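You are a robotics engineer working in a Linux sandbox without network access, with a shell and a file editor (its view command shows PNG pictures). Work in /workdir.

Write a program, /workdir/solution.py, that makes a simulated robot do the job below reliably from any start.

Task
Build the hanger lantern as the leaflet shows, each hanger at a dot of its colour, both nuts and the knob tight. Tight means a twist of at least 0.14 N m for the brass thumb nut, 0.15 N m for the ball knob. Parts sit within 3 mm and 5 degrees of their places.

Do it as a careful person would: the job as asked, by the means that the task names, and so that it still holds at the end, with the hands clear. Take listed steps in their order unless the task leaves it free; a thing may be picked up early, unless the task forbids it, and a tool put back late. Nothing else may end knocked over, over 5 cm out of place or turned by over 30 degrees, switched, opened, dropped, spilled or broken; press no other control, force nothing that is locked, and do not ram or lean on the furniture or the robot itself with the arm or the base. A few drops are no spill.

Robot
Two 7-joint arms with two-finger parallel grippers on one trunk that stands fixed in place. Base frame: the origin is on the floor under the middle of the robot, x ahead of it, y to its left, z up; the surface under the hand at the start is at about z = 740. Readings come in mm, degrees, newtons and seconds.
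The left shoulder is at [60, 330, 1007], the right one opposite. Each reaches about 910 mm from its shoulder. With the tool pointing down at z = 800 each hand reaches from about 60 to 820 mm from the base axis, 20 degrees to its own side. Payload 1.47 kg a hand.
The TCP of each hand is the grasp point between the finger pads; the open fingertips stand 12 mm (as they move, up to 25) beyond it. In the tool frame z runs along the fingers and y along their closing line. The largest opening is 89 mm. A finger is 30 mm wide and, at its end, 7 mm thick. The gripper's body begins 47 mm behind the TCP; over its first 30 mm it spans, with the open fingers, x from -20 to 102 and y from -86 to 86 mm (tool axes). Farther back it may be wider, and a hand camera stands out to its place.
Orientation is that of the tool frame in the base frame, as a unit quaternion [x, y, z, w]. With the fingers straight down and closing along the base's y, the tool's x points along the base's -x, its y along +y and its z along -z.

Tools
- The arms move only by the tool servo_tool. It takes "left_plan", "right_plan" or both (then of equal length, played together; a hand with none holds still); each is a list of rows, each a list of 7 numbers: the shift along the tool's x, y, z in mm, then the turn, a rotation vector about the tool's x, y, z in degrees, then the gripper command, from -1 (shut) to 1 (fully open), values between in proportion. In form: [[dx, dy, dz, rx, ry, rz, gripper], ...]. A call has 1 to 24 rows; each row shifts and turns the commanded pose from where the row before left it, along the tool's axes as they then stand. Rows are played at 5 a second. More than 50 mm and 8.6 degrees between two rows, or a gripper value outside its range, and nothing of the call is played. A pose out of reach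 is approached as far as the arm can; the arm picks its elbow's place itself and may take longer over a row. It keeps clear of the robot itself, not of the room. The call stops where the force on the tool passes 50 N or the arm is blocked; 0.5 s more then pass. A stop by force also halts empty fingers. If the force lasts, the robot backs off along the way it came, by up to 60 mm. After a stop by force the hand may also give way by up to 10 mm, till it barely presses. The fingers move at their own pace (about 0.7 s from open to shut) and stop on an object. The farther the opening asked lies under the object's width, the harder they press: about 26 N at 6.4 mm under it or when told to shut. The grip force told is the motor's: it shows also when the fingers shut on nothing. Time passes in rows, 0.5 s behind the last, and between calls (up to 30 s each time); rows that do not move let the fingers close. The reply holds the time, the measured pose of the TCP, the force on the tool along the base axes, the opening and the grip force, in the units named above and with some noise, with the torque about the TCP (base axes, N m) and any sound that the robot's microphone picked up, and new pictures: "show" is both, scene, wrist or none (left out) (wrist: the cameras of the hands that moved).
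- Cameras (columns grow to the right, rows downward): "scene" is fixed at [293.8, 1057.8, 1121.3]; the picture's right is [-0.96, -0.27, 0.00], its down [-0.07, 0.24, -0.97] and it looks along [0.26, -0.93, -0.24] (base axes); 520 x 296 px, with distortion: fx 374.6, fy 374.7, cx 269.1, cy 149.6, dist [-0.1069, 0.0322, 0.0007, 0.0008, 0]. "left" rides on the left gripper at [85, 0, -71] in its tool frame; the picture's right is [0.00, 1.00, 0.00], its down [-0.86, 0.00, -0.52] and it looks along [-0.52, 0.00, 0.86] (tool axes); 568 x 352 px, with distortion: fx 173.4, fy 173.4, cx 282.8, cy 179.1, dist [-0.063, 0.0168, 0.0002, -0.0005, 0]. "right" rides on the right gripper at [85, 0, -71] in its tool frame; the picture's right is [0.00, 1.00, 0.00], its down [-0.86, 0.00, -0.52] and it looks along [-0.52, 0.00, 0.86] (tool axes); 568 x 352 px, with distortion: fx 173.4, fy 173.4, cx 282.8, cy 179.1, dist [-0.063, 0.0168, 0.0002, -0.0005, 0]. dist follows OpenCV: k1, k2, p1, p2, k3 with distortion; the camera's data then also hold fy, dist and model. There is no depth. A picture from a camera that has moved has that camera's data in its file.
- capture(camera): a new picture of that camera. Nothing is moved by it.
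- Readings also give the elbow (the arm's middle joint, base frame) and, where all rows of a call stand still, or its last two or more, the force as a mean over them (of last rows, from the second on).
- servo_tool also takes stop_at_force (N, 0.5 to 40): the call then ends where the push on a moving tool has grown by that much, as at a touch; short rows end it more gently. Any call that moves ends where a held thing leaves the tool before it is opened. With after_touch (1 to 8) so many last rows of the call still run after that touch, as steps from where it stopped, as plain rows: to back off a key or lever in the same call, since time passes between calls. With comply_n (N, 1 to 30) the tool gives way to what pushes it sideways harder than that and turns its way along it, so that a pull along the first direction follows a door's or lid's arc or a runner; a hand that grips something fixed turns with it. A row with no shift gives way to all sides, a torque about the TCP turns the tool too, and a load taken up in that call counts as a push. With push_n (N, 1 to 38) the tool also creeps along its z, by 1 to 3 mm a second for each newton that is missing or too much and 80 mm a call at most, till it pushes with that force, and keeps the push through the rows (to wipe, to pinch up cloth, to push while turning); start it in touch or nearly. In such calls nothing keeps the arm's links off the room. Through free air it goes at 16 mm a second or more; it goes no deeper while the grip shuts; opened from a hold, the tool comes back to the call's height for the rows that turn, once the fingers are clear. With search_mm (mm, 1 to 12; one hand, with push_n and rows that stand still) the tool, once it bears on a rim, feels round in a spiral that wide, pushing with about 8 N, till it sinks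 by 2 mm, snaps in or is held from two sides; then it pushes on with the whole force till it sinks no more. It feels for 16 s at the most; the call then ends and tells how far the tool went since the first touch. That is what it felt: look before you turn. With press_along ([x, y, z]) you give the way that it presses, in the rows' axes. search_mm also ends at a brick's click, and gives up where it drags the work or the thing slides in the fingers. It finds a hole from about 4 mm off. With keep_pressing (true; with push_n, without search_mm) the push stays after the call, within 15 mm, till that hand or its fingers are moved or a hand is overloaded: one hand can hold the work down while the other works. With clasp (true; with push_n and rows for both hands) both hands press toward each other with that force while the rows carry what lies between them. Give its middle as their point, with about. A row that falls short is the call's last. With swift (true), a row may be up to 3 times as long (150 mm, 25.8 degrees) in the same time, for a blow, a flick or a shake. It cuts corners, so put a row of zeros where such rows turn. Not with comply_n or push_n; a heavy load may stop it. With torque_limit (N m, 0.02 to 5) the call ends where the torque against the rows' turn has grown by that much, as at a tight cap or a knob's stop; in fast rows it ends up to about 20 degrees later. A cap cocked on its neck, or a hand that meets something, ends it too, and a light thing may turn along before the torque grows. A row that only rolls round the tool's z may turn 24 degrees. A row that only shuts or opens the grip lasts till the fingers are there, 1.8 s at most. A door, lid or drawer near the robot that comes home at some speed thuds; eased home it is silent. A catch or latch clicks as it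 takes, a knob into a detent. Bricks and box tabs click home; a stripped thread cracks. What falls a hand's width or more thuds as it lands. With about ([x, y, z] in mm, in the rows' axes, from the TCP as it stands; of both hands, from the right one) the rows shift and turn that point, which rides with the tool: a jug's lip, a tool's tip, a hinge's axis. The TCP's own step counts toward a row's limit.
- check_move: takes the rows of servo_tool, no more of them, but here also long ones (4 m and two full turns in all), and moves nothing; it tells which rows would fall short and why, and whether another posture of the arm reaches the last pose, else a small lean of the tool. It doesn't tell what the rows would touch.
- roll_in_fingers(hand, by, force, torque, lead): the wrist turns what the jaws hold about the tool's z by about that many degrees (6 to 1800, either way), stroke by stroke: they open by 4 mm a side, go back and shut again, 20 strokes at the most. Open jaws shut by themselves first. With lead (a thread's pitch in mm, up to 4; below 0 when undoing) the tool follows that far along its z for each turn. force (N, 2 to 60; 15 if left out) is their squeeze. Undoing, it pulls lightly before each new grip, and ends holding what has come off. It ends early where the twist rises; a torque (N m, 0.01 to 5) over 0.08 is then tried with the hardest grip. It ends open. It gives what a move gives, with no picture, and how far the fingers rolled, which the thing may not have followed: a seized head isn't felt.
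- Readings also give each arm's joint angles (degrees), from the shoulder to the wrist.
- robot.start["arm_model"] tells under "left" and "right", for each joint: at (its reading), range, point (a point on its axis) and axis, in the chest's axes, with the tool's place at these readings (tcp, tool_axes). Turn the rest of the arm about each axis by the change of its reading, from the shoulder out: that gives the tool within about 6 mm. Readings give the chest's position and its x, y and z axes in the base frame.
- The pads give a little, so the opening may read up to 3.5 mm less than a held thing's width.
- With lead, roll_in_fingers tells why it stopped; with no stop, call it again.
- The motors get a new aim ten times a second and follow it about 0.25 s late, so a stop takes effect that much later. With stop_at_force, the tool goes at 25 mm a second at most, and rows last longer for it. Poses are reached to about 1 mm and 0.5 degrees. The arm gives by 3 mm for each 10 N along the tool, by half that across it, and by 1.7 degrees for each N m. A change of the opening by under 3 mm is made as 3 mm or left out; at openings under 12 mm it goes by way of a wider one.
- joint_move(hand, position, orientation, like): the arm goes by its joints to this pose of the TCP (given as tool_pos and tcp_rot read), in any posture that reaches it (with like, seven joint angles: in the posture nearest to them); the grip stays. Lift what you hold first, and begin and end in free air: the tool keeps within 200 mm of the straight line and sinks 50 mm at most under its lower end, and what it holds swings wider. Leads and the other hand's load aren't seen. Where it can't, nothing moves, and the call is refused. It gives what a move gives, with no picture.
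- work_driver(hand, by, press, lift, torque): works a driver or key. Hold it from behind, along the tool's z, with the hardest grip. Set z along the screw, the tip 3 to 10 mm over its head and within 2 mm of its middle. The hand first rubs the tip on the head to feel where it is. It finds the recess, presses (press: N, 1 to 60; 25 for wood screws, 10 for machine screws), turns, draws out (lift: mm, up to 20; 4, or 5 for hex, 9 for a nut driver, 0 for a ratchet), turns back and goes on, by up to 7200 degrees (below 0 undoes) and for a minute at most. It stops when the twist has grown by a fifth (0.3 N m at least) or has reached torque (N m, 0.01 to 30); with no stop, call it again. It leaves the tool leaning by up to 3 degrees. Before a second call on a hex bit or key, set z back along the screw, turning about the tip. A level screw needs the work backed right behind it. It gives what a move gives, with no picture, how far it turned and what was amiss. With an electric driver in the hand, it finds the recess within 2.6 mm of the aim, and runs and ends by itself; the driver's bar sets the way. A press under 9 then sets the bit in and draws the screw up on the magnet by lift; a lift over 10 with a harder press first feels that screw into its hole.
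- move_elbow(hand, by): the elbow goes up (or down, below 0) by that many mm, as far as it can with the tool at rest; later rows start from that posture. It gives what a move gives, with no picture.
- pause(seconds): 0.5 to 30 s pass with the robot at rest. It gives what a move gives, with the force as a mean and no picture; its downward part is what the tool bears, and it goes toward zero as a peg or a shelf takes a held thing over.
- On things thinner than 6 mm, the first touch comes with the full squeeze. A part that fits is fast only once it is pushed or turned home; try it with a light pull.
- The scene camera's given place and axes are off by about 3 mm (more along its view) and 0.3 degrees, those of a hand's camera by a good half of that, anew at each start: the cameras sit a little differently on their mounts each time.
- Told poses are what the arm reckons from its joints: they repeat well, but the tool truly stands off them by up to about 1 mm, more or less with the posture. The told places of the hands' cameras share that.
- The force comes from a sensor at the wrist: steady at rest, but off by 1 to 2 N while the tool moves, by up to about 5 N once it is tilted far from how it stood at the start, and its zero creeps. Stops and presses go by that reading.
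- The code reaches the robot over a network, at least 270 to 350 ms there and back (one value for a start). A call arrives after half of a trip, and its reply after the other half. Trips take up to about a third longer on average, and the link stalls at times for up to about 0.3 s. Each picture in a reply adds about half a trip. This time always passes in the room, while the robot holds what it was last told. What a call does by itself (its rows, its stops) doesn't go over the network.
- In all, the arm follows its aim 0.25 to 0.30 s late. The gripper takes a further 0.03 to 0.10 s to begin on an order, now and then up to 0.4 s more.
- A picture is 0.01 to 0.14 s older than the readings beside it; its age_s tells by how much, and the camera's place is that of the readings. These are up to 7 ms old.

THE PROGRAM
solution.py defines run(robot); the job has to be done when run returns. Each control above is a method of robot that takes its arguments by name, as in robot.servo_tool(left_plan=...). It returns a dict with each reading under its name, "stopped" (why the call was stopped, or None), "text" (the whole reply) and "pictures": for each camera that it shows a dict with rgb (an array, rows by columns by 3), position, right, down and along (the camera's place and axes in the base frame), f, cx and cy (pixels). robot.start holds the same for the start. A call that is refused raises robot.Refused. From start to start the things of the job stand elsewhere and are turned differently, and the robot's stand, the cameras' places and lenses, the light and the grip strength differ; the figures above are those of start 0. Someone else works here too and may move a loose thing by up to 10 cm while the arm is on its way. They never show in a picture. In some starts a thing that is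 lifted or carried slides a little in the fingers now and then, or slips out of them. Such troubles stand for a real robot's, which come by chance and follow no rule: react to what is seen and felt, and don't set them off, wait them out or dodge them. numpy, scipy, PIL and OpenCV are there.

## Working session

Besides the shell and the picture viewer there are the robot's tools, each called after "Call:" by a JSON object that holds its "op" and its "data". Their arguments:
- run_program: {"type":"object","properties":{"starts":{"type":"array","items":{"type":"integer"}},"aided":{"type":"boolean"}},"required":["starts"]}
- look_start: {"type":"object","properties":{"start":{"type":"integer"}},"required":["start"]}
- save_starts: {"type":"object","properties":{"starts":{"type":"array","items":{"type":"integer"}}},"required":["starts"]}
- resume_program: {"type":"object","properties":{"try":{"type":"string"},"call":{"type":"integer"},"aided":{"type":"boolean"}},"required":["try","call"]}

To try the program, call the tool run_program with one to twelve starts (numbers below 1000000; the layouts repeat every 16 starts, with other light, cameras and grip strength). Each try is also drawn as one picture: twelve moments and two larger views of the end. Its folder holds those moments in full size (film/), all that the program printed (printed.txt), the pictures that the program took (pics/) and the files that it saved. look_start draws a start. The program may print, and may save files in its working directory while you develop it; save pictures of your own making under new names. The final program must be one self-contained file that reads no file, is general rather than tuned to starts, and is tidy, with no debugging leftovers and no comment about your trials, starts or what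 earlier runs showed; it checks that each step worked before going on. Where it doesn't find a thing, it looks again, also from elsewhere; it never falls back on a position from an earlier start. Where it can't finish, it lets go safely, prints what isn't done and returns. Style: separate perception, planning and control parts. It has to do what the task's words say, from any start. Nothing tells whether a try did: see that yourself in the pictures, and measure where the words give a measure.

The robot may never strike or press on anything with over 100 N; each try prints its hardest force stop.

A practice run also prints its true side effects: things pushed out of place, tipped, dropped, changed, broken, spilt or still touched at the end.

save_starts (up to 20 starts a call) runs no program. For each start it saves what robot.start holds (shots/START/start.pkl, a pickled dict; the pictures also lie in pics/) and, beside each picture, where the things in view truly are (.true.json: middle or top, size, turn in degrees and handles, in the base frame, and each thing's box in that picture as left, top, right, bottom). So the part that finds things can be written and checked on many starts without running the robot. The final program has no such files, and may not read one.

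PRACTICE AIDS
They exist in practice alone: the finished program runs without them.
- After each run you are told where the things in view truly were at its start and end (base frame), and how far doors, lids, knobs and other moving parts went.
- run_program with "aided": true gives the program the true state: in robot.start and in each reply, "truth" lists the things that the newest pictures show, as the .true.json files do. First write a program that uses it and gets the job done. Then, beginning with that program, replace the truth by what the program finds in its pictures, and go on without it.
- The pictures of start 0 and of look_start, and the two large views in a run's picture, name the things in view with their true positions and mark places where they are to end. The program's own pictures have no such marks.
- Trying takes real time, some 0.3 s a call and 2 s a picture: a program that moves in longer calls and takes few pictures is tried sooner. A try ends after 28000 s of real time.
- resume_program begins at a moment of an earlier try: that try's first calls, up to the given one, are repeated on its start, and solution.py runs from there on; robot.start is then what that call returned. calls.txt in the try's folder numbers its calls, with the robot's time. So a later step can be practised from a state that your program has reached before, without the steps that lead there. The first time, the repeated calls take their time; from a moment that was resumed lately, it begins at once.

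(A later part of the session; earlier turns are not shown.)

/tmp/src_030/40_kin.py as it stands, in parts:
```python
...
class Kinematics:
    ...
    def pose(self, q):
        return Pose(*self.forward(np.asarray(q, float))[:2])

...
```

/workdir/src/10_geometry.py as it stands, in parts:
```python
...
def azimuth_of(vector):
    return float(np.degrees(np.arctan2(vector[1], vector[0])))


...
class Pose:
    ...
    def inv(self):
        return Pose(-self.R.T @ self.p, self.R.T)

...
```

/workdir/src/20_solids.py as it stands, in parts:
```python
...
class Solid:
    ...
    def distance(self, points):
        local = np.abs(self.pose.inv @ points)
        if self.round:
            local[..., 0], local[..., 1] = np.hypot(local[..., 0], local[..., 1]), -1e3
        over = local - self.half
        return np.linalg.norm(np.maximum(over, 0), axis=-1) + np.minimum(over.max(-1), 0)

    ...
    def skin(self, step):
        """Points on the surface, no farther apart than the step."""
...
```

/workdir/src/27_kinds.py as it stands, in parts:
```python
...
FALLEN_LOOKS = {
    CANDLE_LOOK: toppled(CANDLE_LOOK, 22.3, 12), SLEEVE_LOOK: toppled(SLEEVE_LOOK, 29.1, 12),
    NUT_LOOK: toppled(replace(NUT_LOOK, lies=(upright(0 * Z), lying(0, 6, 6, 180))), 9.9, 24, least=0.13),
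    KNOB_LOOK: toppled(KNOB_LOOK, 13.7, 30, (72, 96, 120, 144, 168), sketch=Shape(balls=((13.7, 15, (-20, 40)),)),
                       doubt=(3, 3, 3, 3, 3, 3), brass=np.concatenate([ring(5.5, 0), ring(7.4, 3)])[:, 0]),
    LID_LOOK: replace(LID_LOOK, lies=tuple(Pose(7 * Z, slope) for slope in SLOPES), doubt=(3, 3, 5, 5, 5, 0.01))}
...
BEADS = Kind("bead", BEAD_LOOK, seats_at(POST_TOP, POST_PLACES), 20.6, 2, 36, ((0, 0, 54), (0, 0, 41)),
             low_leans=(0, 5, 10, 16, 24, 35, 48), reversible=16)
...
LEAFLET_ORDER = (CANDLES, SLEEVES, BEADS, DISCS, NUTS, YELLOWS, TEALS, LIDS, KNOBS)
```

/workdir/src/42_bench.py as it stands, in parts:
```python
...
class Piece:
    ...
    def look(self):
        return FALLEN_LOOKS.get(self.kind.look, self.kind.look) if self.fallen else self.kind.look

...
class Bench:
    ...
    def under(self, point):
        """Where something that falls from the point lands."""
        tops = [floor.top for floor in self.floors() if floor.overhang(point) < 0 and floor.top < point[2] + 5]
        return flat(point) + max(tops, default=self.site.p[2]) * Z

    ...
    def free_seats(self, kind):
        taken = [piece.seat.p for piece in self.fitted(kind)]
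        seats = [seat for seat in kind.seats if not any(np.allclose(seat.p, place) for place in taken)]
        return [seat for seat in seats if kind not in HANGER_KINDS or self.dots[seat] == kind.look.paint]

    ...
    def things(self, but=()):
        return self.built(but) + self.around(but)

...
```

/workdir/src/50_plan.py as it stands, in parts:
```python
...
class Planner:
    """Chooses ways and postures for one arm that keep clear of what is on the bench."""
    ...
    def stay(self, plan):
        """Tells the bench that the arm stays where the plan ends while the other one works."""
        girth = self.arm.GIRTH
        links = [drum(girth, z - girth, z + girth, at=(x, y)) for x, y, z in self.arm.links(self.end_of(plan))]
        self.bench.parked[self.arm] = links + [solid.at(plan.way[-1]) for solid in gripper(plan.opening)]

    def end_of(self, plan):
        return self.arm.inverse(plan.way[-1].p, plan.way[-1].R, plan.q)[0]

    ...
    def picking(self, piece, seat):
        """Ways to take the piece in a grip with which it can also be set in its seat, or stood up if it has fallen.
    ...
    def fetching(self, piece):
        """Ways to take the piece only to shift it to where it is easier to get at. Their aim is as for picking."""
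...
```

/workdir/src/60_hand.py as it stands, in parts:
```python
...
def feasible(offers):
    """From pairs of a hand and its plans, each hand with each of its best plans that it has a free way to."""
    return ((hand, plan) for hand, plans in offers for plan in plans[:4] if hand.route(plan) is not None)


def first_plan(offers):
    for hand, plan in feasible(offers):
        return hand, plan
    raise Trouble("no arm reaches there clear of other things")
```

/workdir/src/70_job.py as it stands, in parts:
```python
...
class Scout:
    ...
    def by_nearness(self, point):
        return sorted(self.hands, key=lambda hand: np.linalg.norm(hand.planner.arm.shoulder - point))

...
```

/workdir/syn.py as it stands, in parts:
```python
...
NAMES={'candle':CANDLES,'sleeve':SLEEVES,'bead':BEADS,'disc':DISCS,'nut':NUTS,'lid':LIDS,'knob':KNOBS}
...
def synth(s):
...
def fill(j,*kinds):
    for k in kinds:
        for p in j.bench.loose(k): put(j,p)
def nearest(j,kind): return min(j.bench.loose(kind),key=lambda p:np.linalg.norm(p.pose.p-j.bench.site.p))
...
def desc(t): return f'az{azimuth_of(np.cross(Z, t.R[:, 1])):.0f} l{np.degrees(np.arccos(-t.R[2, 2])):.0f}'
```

```bash
cd /workdir && cat src/25_parts.py
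```

```text
# ======================================================================================================
# The kit and the gripper. A part's origin is the middle of its underside.
# ======================================================================================================

STATIONS = 22.5 + 45 * np.arange(8)
POST_PLACES = (-46.0, 46.0)
BASE_TOP, POST_TOP, ROD_TIP = 28.0, 206.0, 242.0
DISC_SEAT, DISC_TOP, HUB_TOP, STUD_TIP = 222.0, 8.6, 34.0, 66.0
HANGER_RADIUS, HANGER_SEAT, HANGER_LENGTH = 69.5, 4.0, 250.0
DOT_RADIUS = 82.1
CANDLE_SEAT, SLEEVE_SEAT, LID_SEAT, KNOB_SEAT = 16.0, 22.0, 244.0, 278.0
PITCH, THREAD_LEAD_IN = 1.0, 4.0


def round_about(marks):
    return np.concatenate([carried(marks, upright(0 * Z, angle)) for angle in STATIONS])


def hanger_shape():
    def mirrored(points):
        return points + [(x, HANGER_LENGTH - z) for x, z in points[::-1]]

    def on_faces(points):
        return [lines(*[(x, y, z) for x, z in points], step=8) for y in (-4.8, 4.8)]

    def strut(a, b):
        a, b = np.insert(a, 1, 0.0), np.insert(b, 1, 0.0)
        return Solid(Pose((a + b) / 2, pointing(unit(b - a))), np.array([5, 4.8, np.linalg.norm(b - a) / 2]))

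    edges = on_faces(mirrored([(7.7, 6), (7.7, 24), (46.2, 87.5), (58, 101), (73.5, 112), (81, 119.5), (82.8, 124.9)]))
    edges += on_faces(mirrored([(-0.3, 35), (54, 124.9)]))
    bulk = [box((54, 73), (-4.8, 4.8), (112, 138)), box((73, 82.5), (-4.8, 4.8), (120, 130))]
    for end, inward in ((0, 1), (HANGER_LENGTH, -1)):
        edges += on_faces([(-7.7, end + 6 * inward), (-7.7, end + 31 * inward)])
        edges.append(lines(*[(5.3 * x, 4.7 * y, end + 0.3 * inward)
                             for x, y in ((-1, -1), (1, -1), (1, 1), (-1, 1), (-1, -1))], step=2))
        bulk += [box((-7.7, 7.7), (-4.8, 4.8), (end + inward, end + 32 * inward)),
                 strut((3.8, end + 29 * inward), (59.0, end + 120 * inward))]
    return Shape(tuple(edges), (drum(3.3, 32, 218, at=(-4.5, 0)),), bulk=tuple(bulk))


BASE = Shape(
    (ring(89, BASE_TOP), ring(30.1, BASE_TOP), round_about(ring(4.8, BASE_TOP, at=(DOT_RADIUS, 0))),
     round_about(lines(*[(x, y, BASE_TOP) for x, y in ((75, -5.3), (59.6, -5.3), (59.6, 5.3), (75, 5.3))])),
     *[ring(5.9, POST_TOP, at=(0, y)) for y in POST_PLACES], *[ring(1.8, ROD_TIP, at=(0, y)) for y in POST_PLACES]),
    (*[drum(5.9, BASE_TOP, POST_TOP, at=(0, y)) for y in POST_PLACES],
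     *[drum(2.6, POST_TOP, ROD_TIP - 1, at=(0, y)) for y in POST_PLACES]),
    bulk=(drum(89, 0, BASE_TOP),))
CANDLE = Shape((ring(22.3, 100), ring(19, 100), ring(22.3, 0)), (drum(22.3, 0, 100),), bulk=(drum(4, 100, 114),))
SLEEVE = Shape((ring(29.1, 135), ring(26.7, 135), ring(29.1, 0)), (drum(29.1, 0, 135),))
BEAD = Shape(balls=((10.6, 8, (-0.3, 16.3)),), mouths=((3.3, 16, 1), (6.8, 16, 1), (3.3, 0, -1), (6.8, 0, -1)),
             bulk=(drum(6.5, 0, 16), drum(9.5, 5, 11)))
NUT = Shape((ring(9.15, 12, step=2.5), ring(9.9, 3.8, step=2.5), ring(7.1, 0, step=1.5)), (drum(9.9, 3.8, 11.2),),
            mouths=((3.2, 12, 1), (3.2, 0, -1)), bulk=(drum(7.1, 0, 3.8),))
DISC = Shape(
    (round_about(lines(*[(x, y, DISC_TOP) for x, y in (
        (70.1, -29), (74.5, -7.3), (70.5, -5.6), (58.5, -5.6), (58.5, 5.6), (70.5, 5.6), (74.5, 7.3), (70.1, 29))],
        step=6)), ring(12, HUB_TOP), ring(12, DISC_TOP), ring(1.9, STUD_TIP)),
    (drum(12, DISC_TOP, HUB_TOP), drum(2.6, HUB_TOP, STUD_TIP - 1)), bulk=(drum(75, 0, DISC_TOP),))
DISC_HOLES = Shape(tuple(ring(3.5, DISC_TOP, at=(0, y)) for y in POST_PLACES), bulk=DISC.posts)
HANGER = hanger_shape()
HANGER_SPINE = np.concatenate([lines((0, 0, end), (0, 0, 28 + 0.776 * end), (68, 0, 125), step=14) for end in (0, 250)]
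                              + [lines((-4.5, 0, 32), (-4.5, 0, 218))])[:, 0]
HANGER_LIMBS = np.concatenate([lines((-4.5, 0, 45), (-4.5, 0, 205), step=30)] + [
    lines((3.8, 0, 125 + 96 * way), (59, 0, 125 + 5 * way), step=25) for way in (-1, 1)])
LID = Shape((ring(79.5, 13.6), ring(67.6, 13.6), ring(83.7, 0.4), ring(15.3, 33), ring(3.1, 33)),
            (drum(15.3, 15, 33),), bulk=(drum(79, 2, 13.6), drum(83.5, 0, 1)))
KNOB = Shape((ring(7.4, 0.3, step=2.5),), (drum(7.4, 0, 7),), ((13.7, 19, (9, 40)),), ((3.2, 0, -1),),
             (drum(6, 7, 31), drum(11, 11, 27)))

# What stands round the jig, in the frame of the base as it is found.
TABLE_LEVEL = -9.0
JIG = [box((91, 105), (-52, 52), (0, 16)).at(upright(0 * Z, yaw)) for yaw in (0, 90, 180, 270)]
RAILS = [box((x - 6, x + 6), (268, 430), (0, 8)) for x in (-135, -65)]
RACK = box((-22, 22), (-36, 36), (-HANGER_SEAT, 24))
TABLE = box((-225, 700), (-700, 900), (-70, TABLE_LEVEL))
BOARD = box((-190, 160), (-450, 440), (TABLE_LEVEL, 0))
LEAFLET = box((0, 170), (110, 550), (0, 340)).at(Pose(np.array([215, 0, TABLE_LEVEL]), rot(Y, 30)))
SHELF_FRONT = -595.0
SHELVES = box((-900, -200), (-1200, SHELF_FRONT), (-700, 1200))
WHOLE_AREA = box((-450, 350), (-600, 600), (0, 258))
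PARTS_AREA, RACKS_AREA = box((-250, 210), (30, 540), (0, 140)), box((-210, 110), (-440, -190), (0, 258))

# A hand's camera in the tool frame.
MOUNT = Pose(np.array([85.05, 0, -70.3]), rot(Y, -31.16) @ rot(Z, 90))
FULLY_OPEN = 89.0


def fingertip(gap):
    """How far the fingertips stand beyond the TCP."""
    return np.sqrt(55 ** 2 - (gap / 2 - 9) ** 2) - 30.0


def gripper(gap):
    """The gripper in the tool frame: fingers first, the camera's housing last."""
    tip, inner = fingertip(gap), gap / 2
    solids = []
    for side in (-1, 1):
        solids += [box((-15.5, 15.5), side * (inner + np.array([0, 7.3])), (tip - 42, tip)),
                   box((-8, 8), side * (inner + np.array([7, 14.3])), (tip - 42, tip - 11)),
                   box((-12, 12), side * (inner + np.array([5, 24])), (tip - 60, tip - 38)),
                   box((-12, 12), (side * 10, side * (52 + 0.38 * gap)), (-70, tip - 55))]
    return solids + [box((-20, 38), (-52, 52), (-150, -47)), box((-55, -20), (-17, 17), (-117, -80)),
                     box((-38, 38), (-38, 38), (-170, -90)), box((38, 90), (-13, 13), (-130, -85)),
                     box((72, 102), (-13, 13), (-95, -62))]


def finger_shape(side, opened):
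    """The edges of one finger that a hand's camera sees. The origin is the middle of the pad's end."""
    strokes = [((15.65, 2.5, -1.9), (15.65, 6.3, -1.9)), ((15.65, 6.85, -3), (15.65, 6.85, -14)),
               ((7.6, 9, -11), (7.6, 13, -11)), ((7.6, 13.85, -12), (7.6, 13.85, -29))]
    if opened:
        strokes += [((13, 0, -0.3), (-13, 0, -0.3)), ((-15.65, 0, -5), (-15.65, 0, -35))]
    return Shape(tuple(lines(*np.array(stroke) * [1, side, 1], step=1.5) for stroke in strokes))
```

```bash
cd /workdir && cat > t52.py <<'E'
"random lying round parts: t52.py kind seed n"
from syn import *
import time
def rest(j):
    for h in j.hands: h.q=h.planner.home.q;h.pose=h.aim=h.planner.home.way[0];h.piece=None;h.planner.stay(h.planner.home)
def solve(j,p,depth=0):
    b=j.bench;rest(j);kind=p.kind
    seat,hs=(None,j.scout.by_nearness(p.heart)) if p.fallen else (b.free_seats(kind)[0],j.hands)
    h,pl=next(feasible((h,h.planner.picking(p,seat)) for h in hs),(None,None))
    if pl and seat: return f'{h.side[0]} {desc(pl.way[1])} c{pl.cost:.0f} FIT'
    if not pl:
        try: h,pl=first_plan((h,h.planner.fetching(p)) for h in hs)
        except Trouble: return 'NOPICK'
    fr,g=pl.aim;P=h.planner;h.q=P.end_of(pl);h.pose=h.aim=pl.way[-1];h.piece=p;h.hold=g.inv;h.gap=kind.width;b.pieces.remove(p);b.in_hand=[p]
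    s=f'{h.side[0]} {desc(pl.way[1])} c{pl.cost:.0f} '
    try: _,p2=first_plan((h,w(p,h.hold,h.posture,m)) for w in ((P.standing,P.shifting) if p.fallen else (P.shifting,)) for m in Planner.MARGINS)
    except Trouble: return s+'NOWAY'
    finally: b.pieces.append(p);b.in_hand=[]
    p.pose=p2.aim;p.fallen=p2.aim.tilt>45 and kind is not BEADS
    return s+f'-> {(b.site.inv@p.heart)[:2].round()} t{p.pose.tilt:.0f} az{azimuth_of(p.pose.R[:,2]):.0f} | '+(solve(j,p,depth+1) if depth<3 else 'AGAIN')
if __name__=='__main__':
    kind=NAMES[sys.argv[1]];rng=np.random.default_rng(int(sys.argv[2]));k=0
    while k<int(sys.argv[3]):
        s=rng.choice(STARTS);j=synth(s);b=j.bench
        for kk in LEAFLET_ORDER:
            if kk is kind: break
            fill(j,kk)
        p=nearest(j,kind);look=FALLEN_LOOKS.get(kind.look,kind.look);lies=[l for l in look.lies if 45<l.tilt<100 and l.p[2]>0]
        c=b.under(b.site@[rng.uniform(-200,150),rng.uniform(-120,420),0]);l=lies[rng.integers(len(lies))];p.pose=l+c;p.stray=True;p.fallen=kind is not BEADS
        pts=np.concatenate([q.skin(8) for q in p.solids])
        if min(q.distance(pts).min() for q in b.things([p]))<0: continue
        k+=1;t=time.time();print(s,(b.site.inv@c)[:2].round(),round(azimuth_of(p.pose.R[:,2])),round(p.pose.tilt),solve(j,p),f'{time.time()-t:.0f}s',flush=True)
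E
(OMP_NUM_THREADS=1 python t52.py knob 1 30 > /tmp/k1.txt 2>&1 &  OMP_NUM_THREADS=1 python t52.py nut 1 20 > /tmp/n1.txt 2>&1; wait); cat /tmp/k1.txt; echo; cat /tmp/n1.txt
```

```text
7 [133. -42.] 0 96 NOPICK 1s
/workdir/syn.py:31: RuntimeWarning: invalid value encountered in arccos
  def desc(t): return f'az{azimuth_of(np.cross(Z, t.R[:, 1])):.0f} l{np.degrees(np.arccos(-t.R[2, 2])):.0f}'
13 [-91. 109.] -60 96 l az120 l35 c15 -> [-130.  120.] t96 az-90 | l az90 l35 c15 -> [-100.  220.] t96 az-90 | l az90 lnan c9 -> [-130.  120.] t96 az-135 | l az45 lnan c8 -> [-100.  220.] t96 az-135 | AGAIN 22s
5 [-57. 177.] -150 96 l az30 l62 c33 -> [-128.   -0.] t0 az-99 | l az15 l70 c22 -> [-130.  120.] t0 az-101 | l az54 l0 c7 FIT 18s
2 [ 64. 171.] 0 72 NOPICK 1s
2 [-153.   98.] -60 72 l az120 l20 c17 -> [ 20. 260.] t72 az-45 | l az135 l35 c25 -> [-117.  220.] t0 az-95 | l az15 l5 c9 FIT 12s
14 [-108.  285.] 120 72 NOPICK 1s
1 [-30. 410.] 180 72 l az180 l35 c32 -> [ 28. 245.] t0 az49 | l az-15 l0 c4 FIT 9s
11 [ 54. 172.] -30 96 l az150 l20 c12 -> [ 20. 260.] t96 az-45 | l az-45 lnan c9 -> [-100.  220.] t96 az-45 | l az-45 lnan c8 -> [ 20. 260.] t96 az-45 | l az-45 lnan c9 -> [-100.  220.] t96 az-45 | AGAIN 24s
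7 [-159.  217.] 0 96 l az0 l35 c14 -> [-40. 147.] t0 az-138 | l az-120 l48 c12 -> [ 20. 260.] t0 az-85 | l az3 l0 c4 FIT 14s
7 [ 15. 375.] 180 96 l az-0 l55 c24 -> [ 86. 161.] t0 az40 | l az-105 l16 c19 FIT 8s
7 [-15. 128.] 0 72 NOPICK 1s
6 [ 24. 340.] 30 72 l az30 lnan c6 -> [-132.    7.] t0 az-173 | l az-15 l60 c16 -> [ 70. 170.] t0 az122 | l az-67 l24 c21 FIT 22s
4 [-109.  334.] 60 96 NOPICK 1s
8 [-21. 287.] 0 96 l az0 l35 c15 -> [-40. 147.] t0 az-138 | l az-120 l48 c12 -> [ 20. 260.] t0 az-85 | l az3 l0 c4 FIT 15s
1 [ 87. 249.] 90 72 l az-90 l55 c15 -> [ 76. 260.] t0 az-98 | l az-0 lnan c4 FIT 6s
6 [-171.  342.] 120 72 l az-60 l55 c21 -> [ 31. 266.] t0 az165 | l az15 l24 c20 FIT 8s
11 [107. 135.] -120 96 NOPICK 1s
10 [-198.  229.] 180 72 r az180 l55 c17 -> [-94. 231.] t0 az-104 | l az-0 l5 c11 FIT 7s
7 [ 24. 315.] 150 72 l az-30 l48 c23 -> [-115.  220.] t0 az-83 | l az-0 lnan c7 FIT 8s
15 [-147.  140.] -30 96 l az-30 lnan c7 -> [-100.  220.] t96 az0 | l az0 l35 c17 -> [-40. 147.] t0 az-120 | l az-120 l48 c13 -> [-100.  220.] t0 az-159 | l az0 l5 c11 FIT 22s
6 [-52. 198.] -90 96 l az90 lnan c10 -> [-100.  220.] t96 az-90 | l az-90 lnan c8 -> [ 20. 260.] t96 az-90 | l az-90 l28 c31 -> [ 20. 240.] t0 az87 | l az15 l24 c20 FIT 19s
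14 [ 36. 376.] 0 72 l az0 l28 c25 -> [ 61. 155.] t0 az-66 | l az-45 l35 c26 FIT 5s
15 [110. 237.] -150 96 l az-150 l35 c25 -> [-40. 147.] t0 az171 | l az-120 l48 c12 -> [ 20. 260.] t0 az-151 | l az-6 l5 c10 FIT 15s
14 [-178.  326.] -150 96 r az-150 l55 c20 -> [-182.  342.] t0 az10 | l az15 l0 c11 FIT 7s
1 [-137.   94.] 120 96 l az120 l28 c41 -> [-125.    0.] t0 az-172 | l az0 l60 c21 -> [-100.  220.] t0 az-129 | l az-23 lnan c9 FIT 17s
8 [-108.  107.] 0 72 r az180 l48 c18 -> [-145.    0.] t72 az-45 | r az135 l48 c19 -> [-130.  120.] t72 az0 | l az180 l20 c28 -> [-100.  220.] t72 az45 | l az-135 l55 c18 -> [  7. 260.] t0 az-66 | AGAIN 19s
14 [ 21. 318.] -120 96 l az-120 l35 c20 -> [-40. 147.] t0 az167 | l az-120 l48 c12 -> [ 20. 260.] t0 az-117 | l az-2 l0 c4 FIT 16s
4 [-155.   83.] 120 96 l az-60 l55 c22 -> [-14. 156.] t0 az18 | l az-90 l35 c22 FIT 7s
1 [ 33. 126.] -60 72 l az-60 l60 c23 -> [ 70. 170.] t72 az-45 | l az135 l20 c15 -> [ 20. 260.] t72 az-90 | l az90 l28 c29 -> [-118.  220.] t0 az-72 | l az-15 lnan c10 FIT 13s
4 [ 94. 272.] 60 96 l az60 lnan c8 -> [ 20. 260.] t96 az45 | l az45 lnan c9 -> [-100.  220.] t96 az45 | l az45 l35 c18 -> [-110.  202.] t0 az-168 | l az0 l5 c17 FIT 15s

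7 [133. -42.] 168 90 NOPICK 2s
/workdir/syn.py:31: RuntimeWarning: invalid value encountered in arccos
  def desc(t): return f'az{azimuth_of(np.cross(Z, t.R[:, 1])):.0f} l{np.degrees(np.arccos(-t.R[2, 2])):.0f}'
13 [-91. 109.] -24 90 l az-24 lnan c11 -> [-145.   -0.] t90 az-45 | l az-45 lnan c8 -> [-130.  120.] t90 az-45 | l az-45 lnan c7 -> [-100.  220.] t90 az-45 | l az-45 l28 c26 -> [-141.  101.] t0 az-173 | AGAIN 18s
5 [-57. 177.] -72 90 l az-72 l0 c8 -> [-145.    0.] t90 az-90 | l az-90 l35 c18 -> [-134.   19.] t0 az-179 | l az-90 l0 c14 FIT 12s
2 [ 64. 171.] 0 90 l az0 l0 c9 -> [-30. 165.] t90 az0 | l az0 l35 c24 -> [-41. 146.] t0 az22 | l az-15 l0 c7 FIT 8s
2 [-153.   98.] 144 90 l az144 l35 c31 -> [-145.  -22.] t0 az43 | l az-30 lnan c8 FIT 9s
14 [-108.  285.] 72 90 NOPICK 1s
1 [-30. 410.] 96 90 l az-84 l55 c22 -> [-117.  230.] t0 az54 | l az-15 lnan c10 FIT 7s
11 [ 54. 172.] -24 90 l az-24 lnan c10 -> [-30. 165.] t90 az-45 | l az-45 lnan c8 -> [-130.  120.] t90 az-45 | l az-45 lnan c8 -> [-145.   -0.] t90 az-45 | l az-45 lnan c8 -> [-130.  120.] t90 az-45 | AGAIN 19s
7 [-159.  217.] 168 90 r az168 l55 c23 -> [-80. 220.] t0 az-127 | l az0 lnan c5 FIT 7s
7 [-15. 128.] 0 90 NOPICK 1s
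4 [-109.  334.] -168 90 l az12 l35 c35 -> [-126.   11.] t0 az-57 | l az45 l10 c22 FIT 6s
8 [-21. 287.] 168 90 l az-12 l55 c28 -> [ -7. 277.] t0 az64 | l az30 lnan c5 FIT 9s
1 [ 87. 249.] 48 90 l az48 l60 c36 -> [-145.    0.] t90 az45 | l az-135 l55 c25 -> [-117.  230.] t0 az-51 | l az-15 l0 c10 FIT 8s
6 [-171.  342.] 48 90 l az48 l35 c19 -> [-111.  201.] t0 az137 | l az-135 l35 c32 FIT 8s
11 [107. 135.] -72 90 l az-72 l20 c13 -> [ 70. 170.] t90 az-90 | l az-90 l0 c11 -> [-30. 165.] t90 az-90 | l az-90 l0 c9 -> [-130.  120.] t90 az-90 | l az90 l55 c18 -> [-147.  110.] t0 az-64 | AGAIN 18s
10 [-198.  229.] 96 90 NOPICK 1s
15 [-147.  140.] -24 90 l az-24 lnan c7 -> [-127.    0.] t0 az-90 | l az-0 l16 c28 FIT 8s
6 [-52. 198.] -48 90 l az-48 l0 c8 -> [-127.    0.] t0 az90 | l az15 l35 c31 FIT 8s
15 [110. 237.] -72 90 l az-72 l28 c33 -> [-134.   19.] t0 az59 | l az-90 l5 c17 FIT 7s
14 [-178.  326.] -72 90 l az108 l55 c20 -> [-197.  322.] t0 az-55 | l az15 l0 c13 FIT 6s
```

```bash
cd /workdir && cp -r src /tmp/src_031b && head -20 src/10_geometry.py && grep -n "slimmest\|\.width" src/*.py | cut -c1-170 && cat src/34_track.py && cat ed.py
```

```text
"""Builds the hanger lantern: candle, sleeve, beads, disc, nuts, hangers, lid and knob.

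Lengths are in mm, angles in degrees, forces in N, all in the robot's base frame unless said otherwise.
"""
import copy
import heapq
from contextlib import suppress
from dataclasses import dataclass, field, replace
from functools import partial
from itertools import islice, product
from operator import itemgetter

import cv2
import numpy as np
from scipy.ndimage import gaussian_filter1d, maximum_filter
from scipy.optimize import least_squares
from scipy.spatial.transform import Rotation


class Trouble(Exception):
src/27_kinds.py:83:    slimmest: float = 0.0                 # the least that the fingers read on it, if that differs from grip to grip
src/27_kinds.py:128:        return Pose(tip - fingertip(self.width) * axes[:, 2], axes)
src/27_kinds.py:149:         clear=40, release=4.5, shy=2, reversible=HANGER_LENGTH, slimmest=7.0) for look in HANGER_LOOKS)
src/34_track.py:28:    pads = (fingertip(kind.width) - 10) * Z
src/42_bench.py:47:                    corners = grip @ [(x, 0, fingertip(kind.width)) for x in (-PAD, PAD)]
src/42_bench.py:70:        return end, [rot(Z, yaw) for yaw in yaws], min(height - 2, 0.35 * self.kind.width)
src/50_plan.py:241:            for pick in self.rank(plans, self.home.q, kind.width + OPEN_BY, but=[piece])[:4]:
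src/50_plan.py:257:            by_end = (hold.inv @ (fingertip(kind.width) * Z))[2] > kind.floor - 10
src/50_plan.py:262:        height = -lowest(kind.load(hold) + gripper(kind.width)[:8], Pose(0 * Z, lean(0, tilt)))
src/50_plan.py:273:            for pick in self.rank(plans, self.home.q, (kind.slimmest or kind.width) + OPEN_BY, margin=0.5)[:6]:
src/50_plan.py:294:        return self.rank(plans, near, kind.width + kind.release, [piece], kind.load(hold), laden=1, margin=margin)
src/50_plan.py:313:        opening = kind.width + kind.release - 2 * kind.shy
src/50_plan.py:323:        return self.rank(plans, near, kind.width + kind.release, but=[piece])
src/70_job.py:128:        hand.shape_fingers(min(kind.width + OPEN_BY, 45.0))
src/70_job.py:291:        if not (piece.fallen and kind.slimmest or kind.width) - 2.5 < hand.gap < kind.width + 2.5:
src/70_job.py:424:        hand.play([(aside, kind.width + kind.release)] * 3)
src/70_job.py:488:                if len(stalls) * short > self.MOST_TURNS * 360 or hand.gap < kind.width - 3:


def track_lantern(views, bench, held=(), turns=(0,)):
    """The lantern's pose and its disc's play, near what the bench has or turned from that by one of the turns."""
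    parts = [(BASE, None, bench.things([BASE]))]
    parts += [(piece.kind.shape, piece.seat, bench.things([piece])) for piece in bench.fitted(DISCS, LIDS)]

    def scene(lantern, play):
        return [(view, shape, lantern @ play @ seat if seat else lantern, [*others, *held])
                for view in views for shape, seat, others in parts]

    def fitted(turn):
        def poses(numbers):
            return (nudged(upright(bench.lantern.p, bench.lantern.yaw + turn), numbers),
                    nudged(bench.play, np.insert(numbers[6:], 2, [0, 0, 0])))

        doubt = (1.5, 1.5, 0.8, 0.2, 0.2, 1.5, 0.3, 0.3, 0.3)
        return poses(adjust(lambda numbers: scene(*poses(numbers)), doubt, (5, 3, 2, 1.5)))

    return max(map(fitted, turns), key=lambda pair: sum(support([view], *rest) for view, *rest in scene(*pair)))


def track_hold(view, kind, hold, others):
    """The held part's pose in the tool frame, and whether it has left the given one.

    Between the pads it may slide, mostly down, and swing about the closing line.
    """
    pads = (fingertip(kind.width) - 10) * Z
    down = unit(view.tool.R[2] * [-1, 0, -1])
    ways = np.array([np.cross(Y, down), Y, down]).T
    sag, sway = (0.25, 0.7) if kind.small else (1.0, 2.0)

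    def fitted(guess, doubt):
        def moved(numbers):
            return (guess.turned(rot(numbers[3:6], 1), pads) + ways @ numbers[:3]) @ upright(0 * Z, numbers[6])

        pose = moved(adjust(lambda numbers: [(view, kind.shape, view.tool @ moved(numbers), others)],
                            (*doubt, 0.3, sway, 0.3, 2), (4, 3, 2, 1.5)))
        aside, _, drop = (pose @ (hold.inv @ pads) - pads) @ ways
        unlikely = 0.03 * aside ** 2 + 0.0025 * abs(drop) / sag
        return support([view], kind.shape, view.tool @ pose, others) - unlikely, pose

    shifts = np.array(list(product(sag * np.linspace(-3, 3, 5), [0], np.arange(-4.5, 25 * sag + 6, 1.5)))) @ ways.T
    grain, guesses = view.blurred(1.0), []
    for swing in np.arange(-5, 5.1, 0.5) * sway:
        swung = hold.turned(rot(Y, swing), pads)
        marks = carried(visible(view, kind.shape, view.tool @ swung, None), view.tool @ swung)
        pixels = view.project(marks[:, 0] + shifts[:, None] @ view.tool.R.T)
        scores = view.agreement(pixels, view.across(marks[:, 0], marks[:, 1])[1], grain).mean(-1)
        guesses.append((scores.max() - 0.002 * abs(swing), swung + shifts[scores.argmax()]))
    firm = fitted(hold, (0.7, 0.15, sag))
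    slid = max([fitted(guess, (0.4, 0.15, 1)) for _, guess in sorted(guesses, key=first)[-3:]], key=first)
    return (slid[1], True) if slid[0] > firm[0] + 0.08 else (firm[1], False)


def dot_paints(views, base):
    """The paint of the dot at each of the base's stations. Yellow and teal take turns, and yellow is the redder."""
    dots = base @ [DOT_RADIUS * heading(station) + BASE_TOP * Z for station in STATIONS]
    colours = [np.concatenate([view.colours(dots[start::2]) for view in views]) + 8 for start in (0, 1)]
    even, odd = (np.median(np.log(some[:, 0] / some[:, 2])) for some in colours)
    if not abs(even - odd) > 0.15:
        raise Trouble("the colours of the dots are not clear")
    return 4 * (["yellow", "teal"] if even > odd else ["teal", "yellow"])
def edit(p,*pairs):
    p='/workdir/'+p;s=open(p).read()
    for a,b in pairs:
        if isinstance(a,tuple):
            assert s.count(a[0])==1,(p,a,s.count(a[0]))
            i=s.index(a[0]);j=s.index(a[1],i) if a[1] else len(s);s=s[:i]+b+s[j:]
        else:
            assert s.count(a)==1,(p,a,s.count(a));s=s.replace(a,b)
    open(p,'w').write(s)
```

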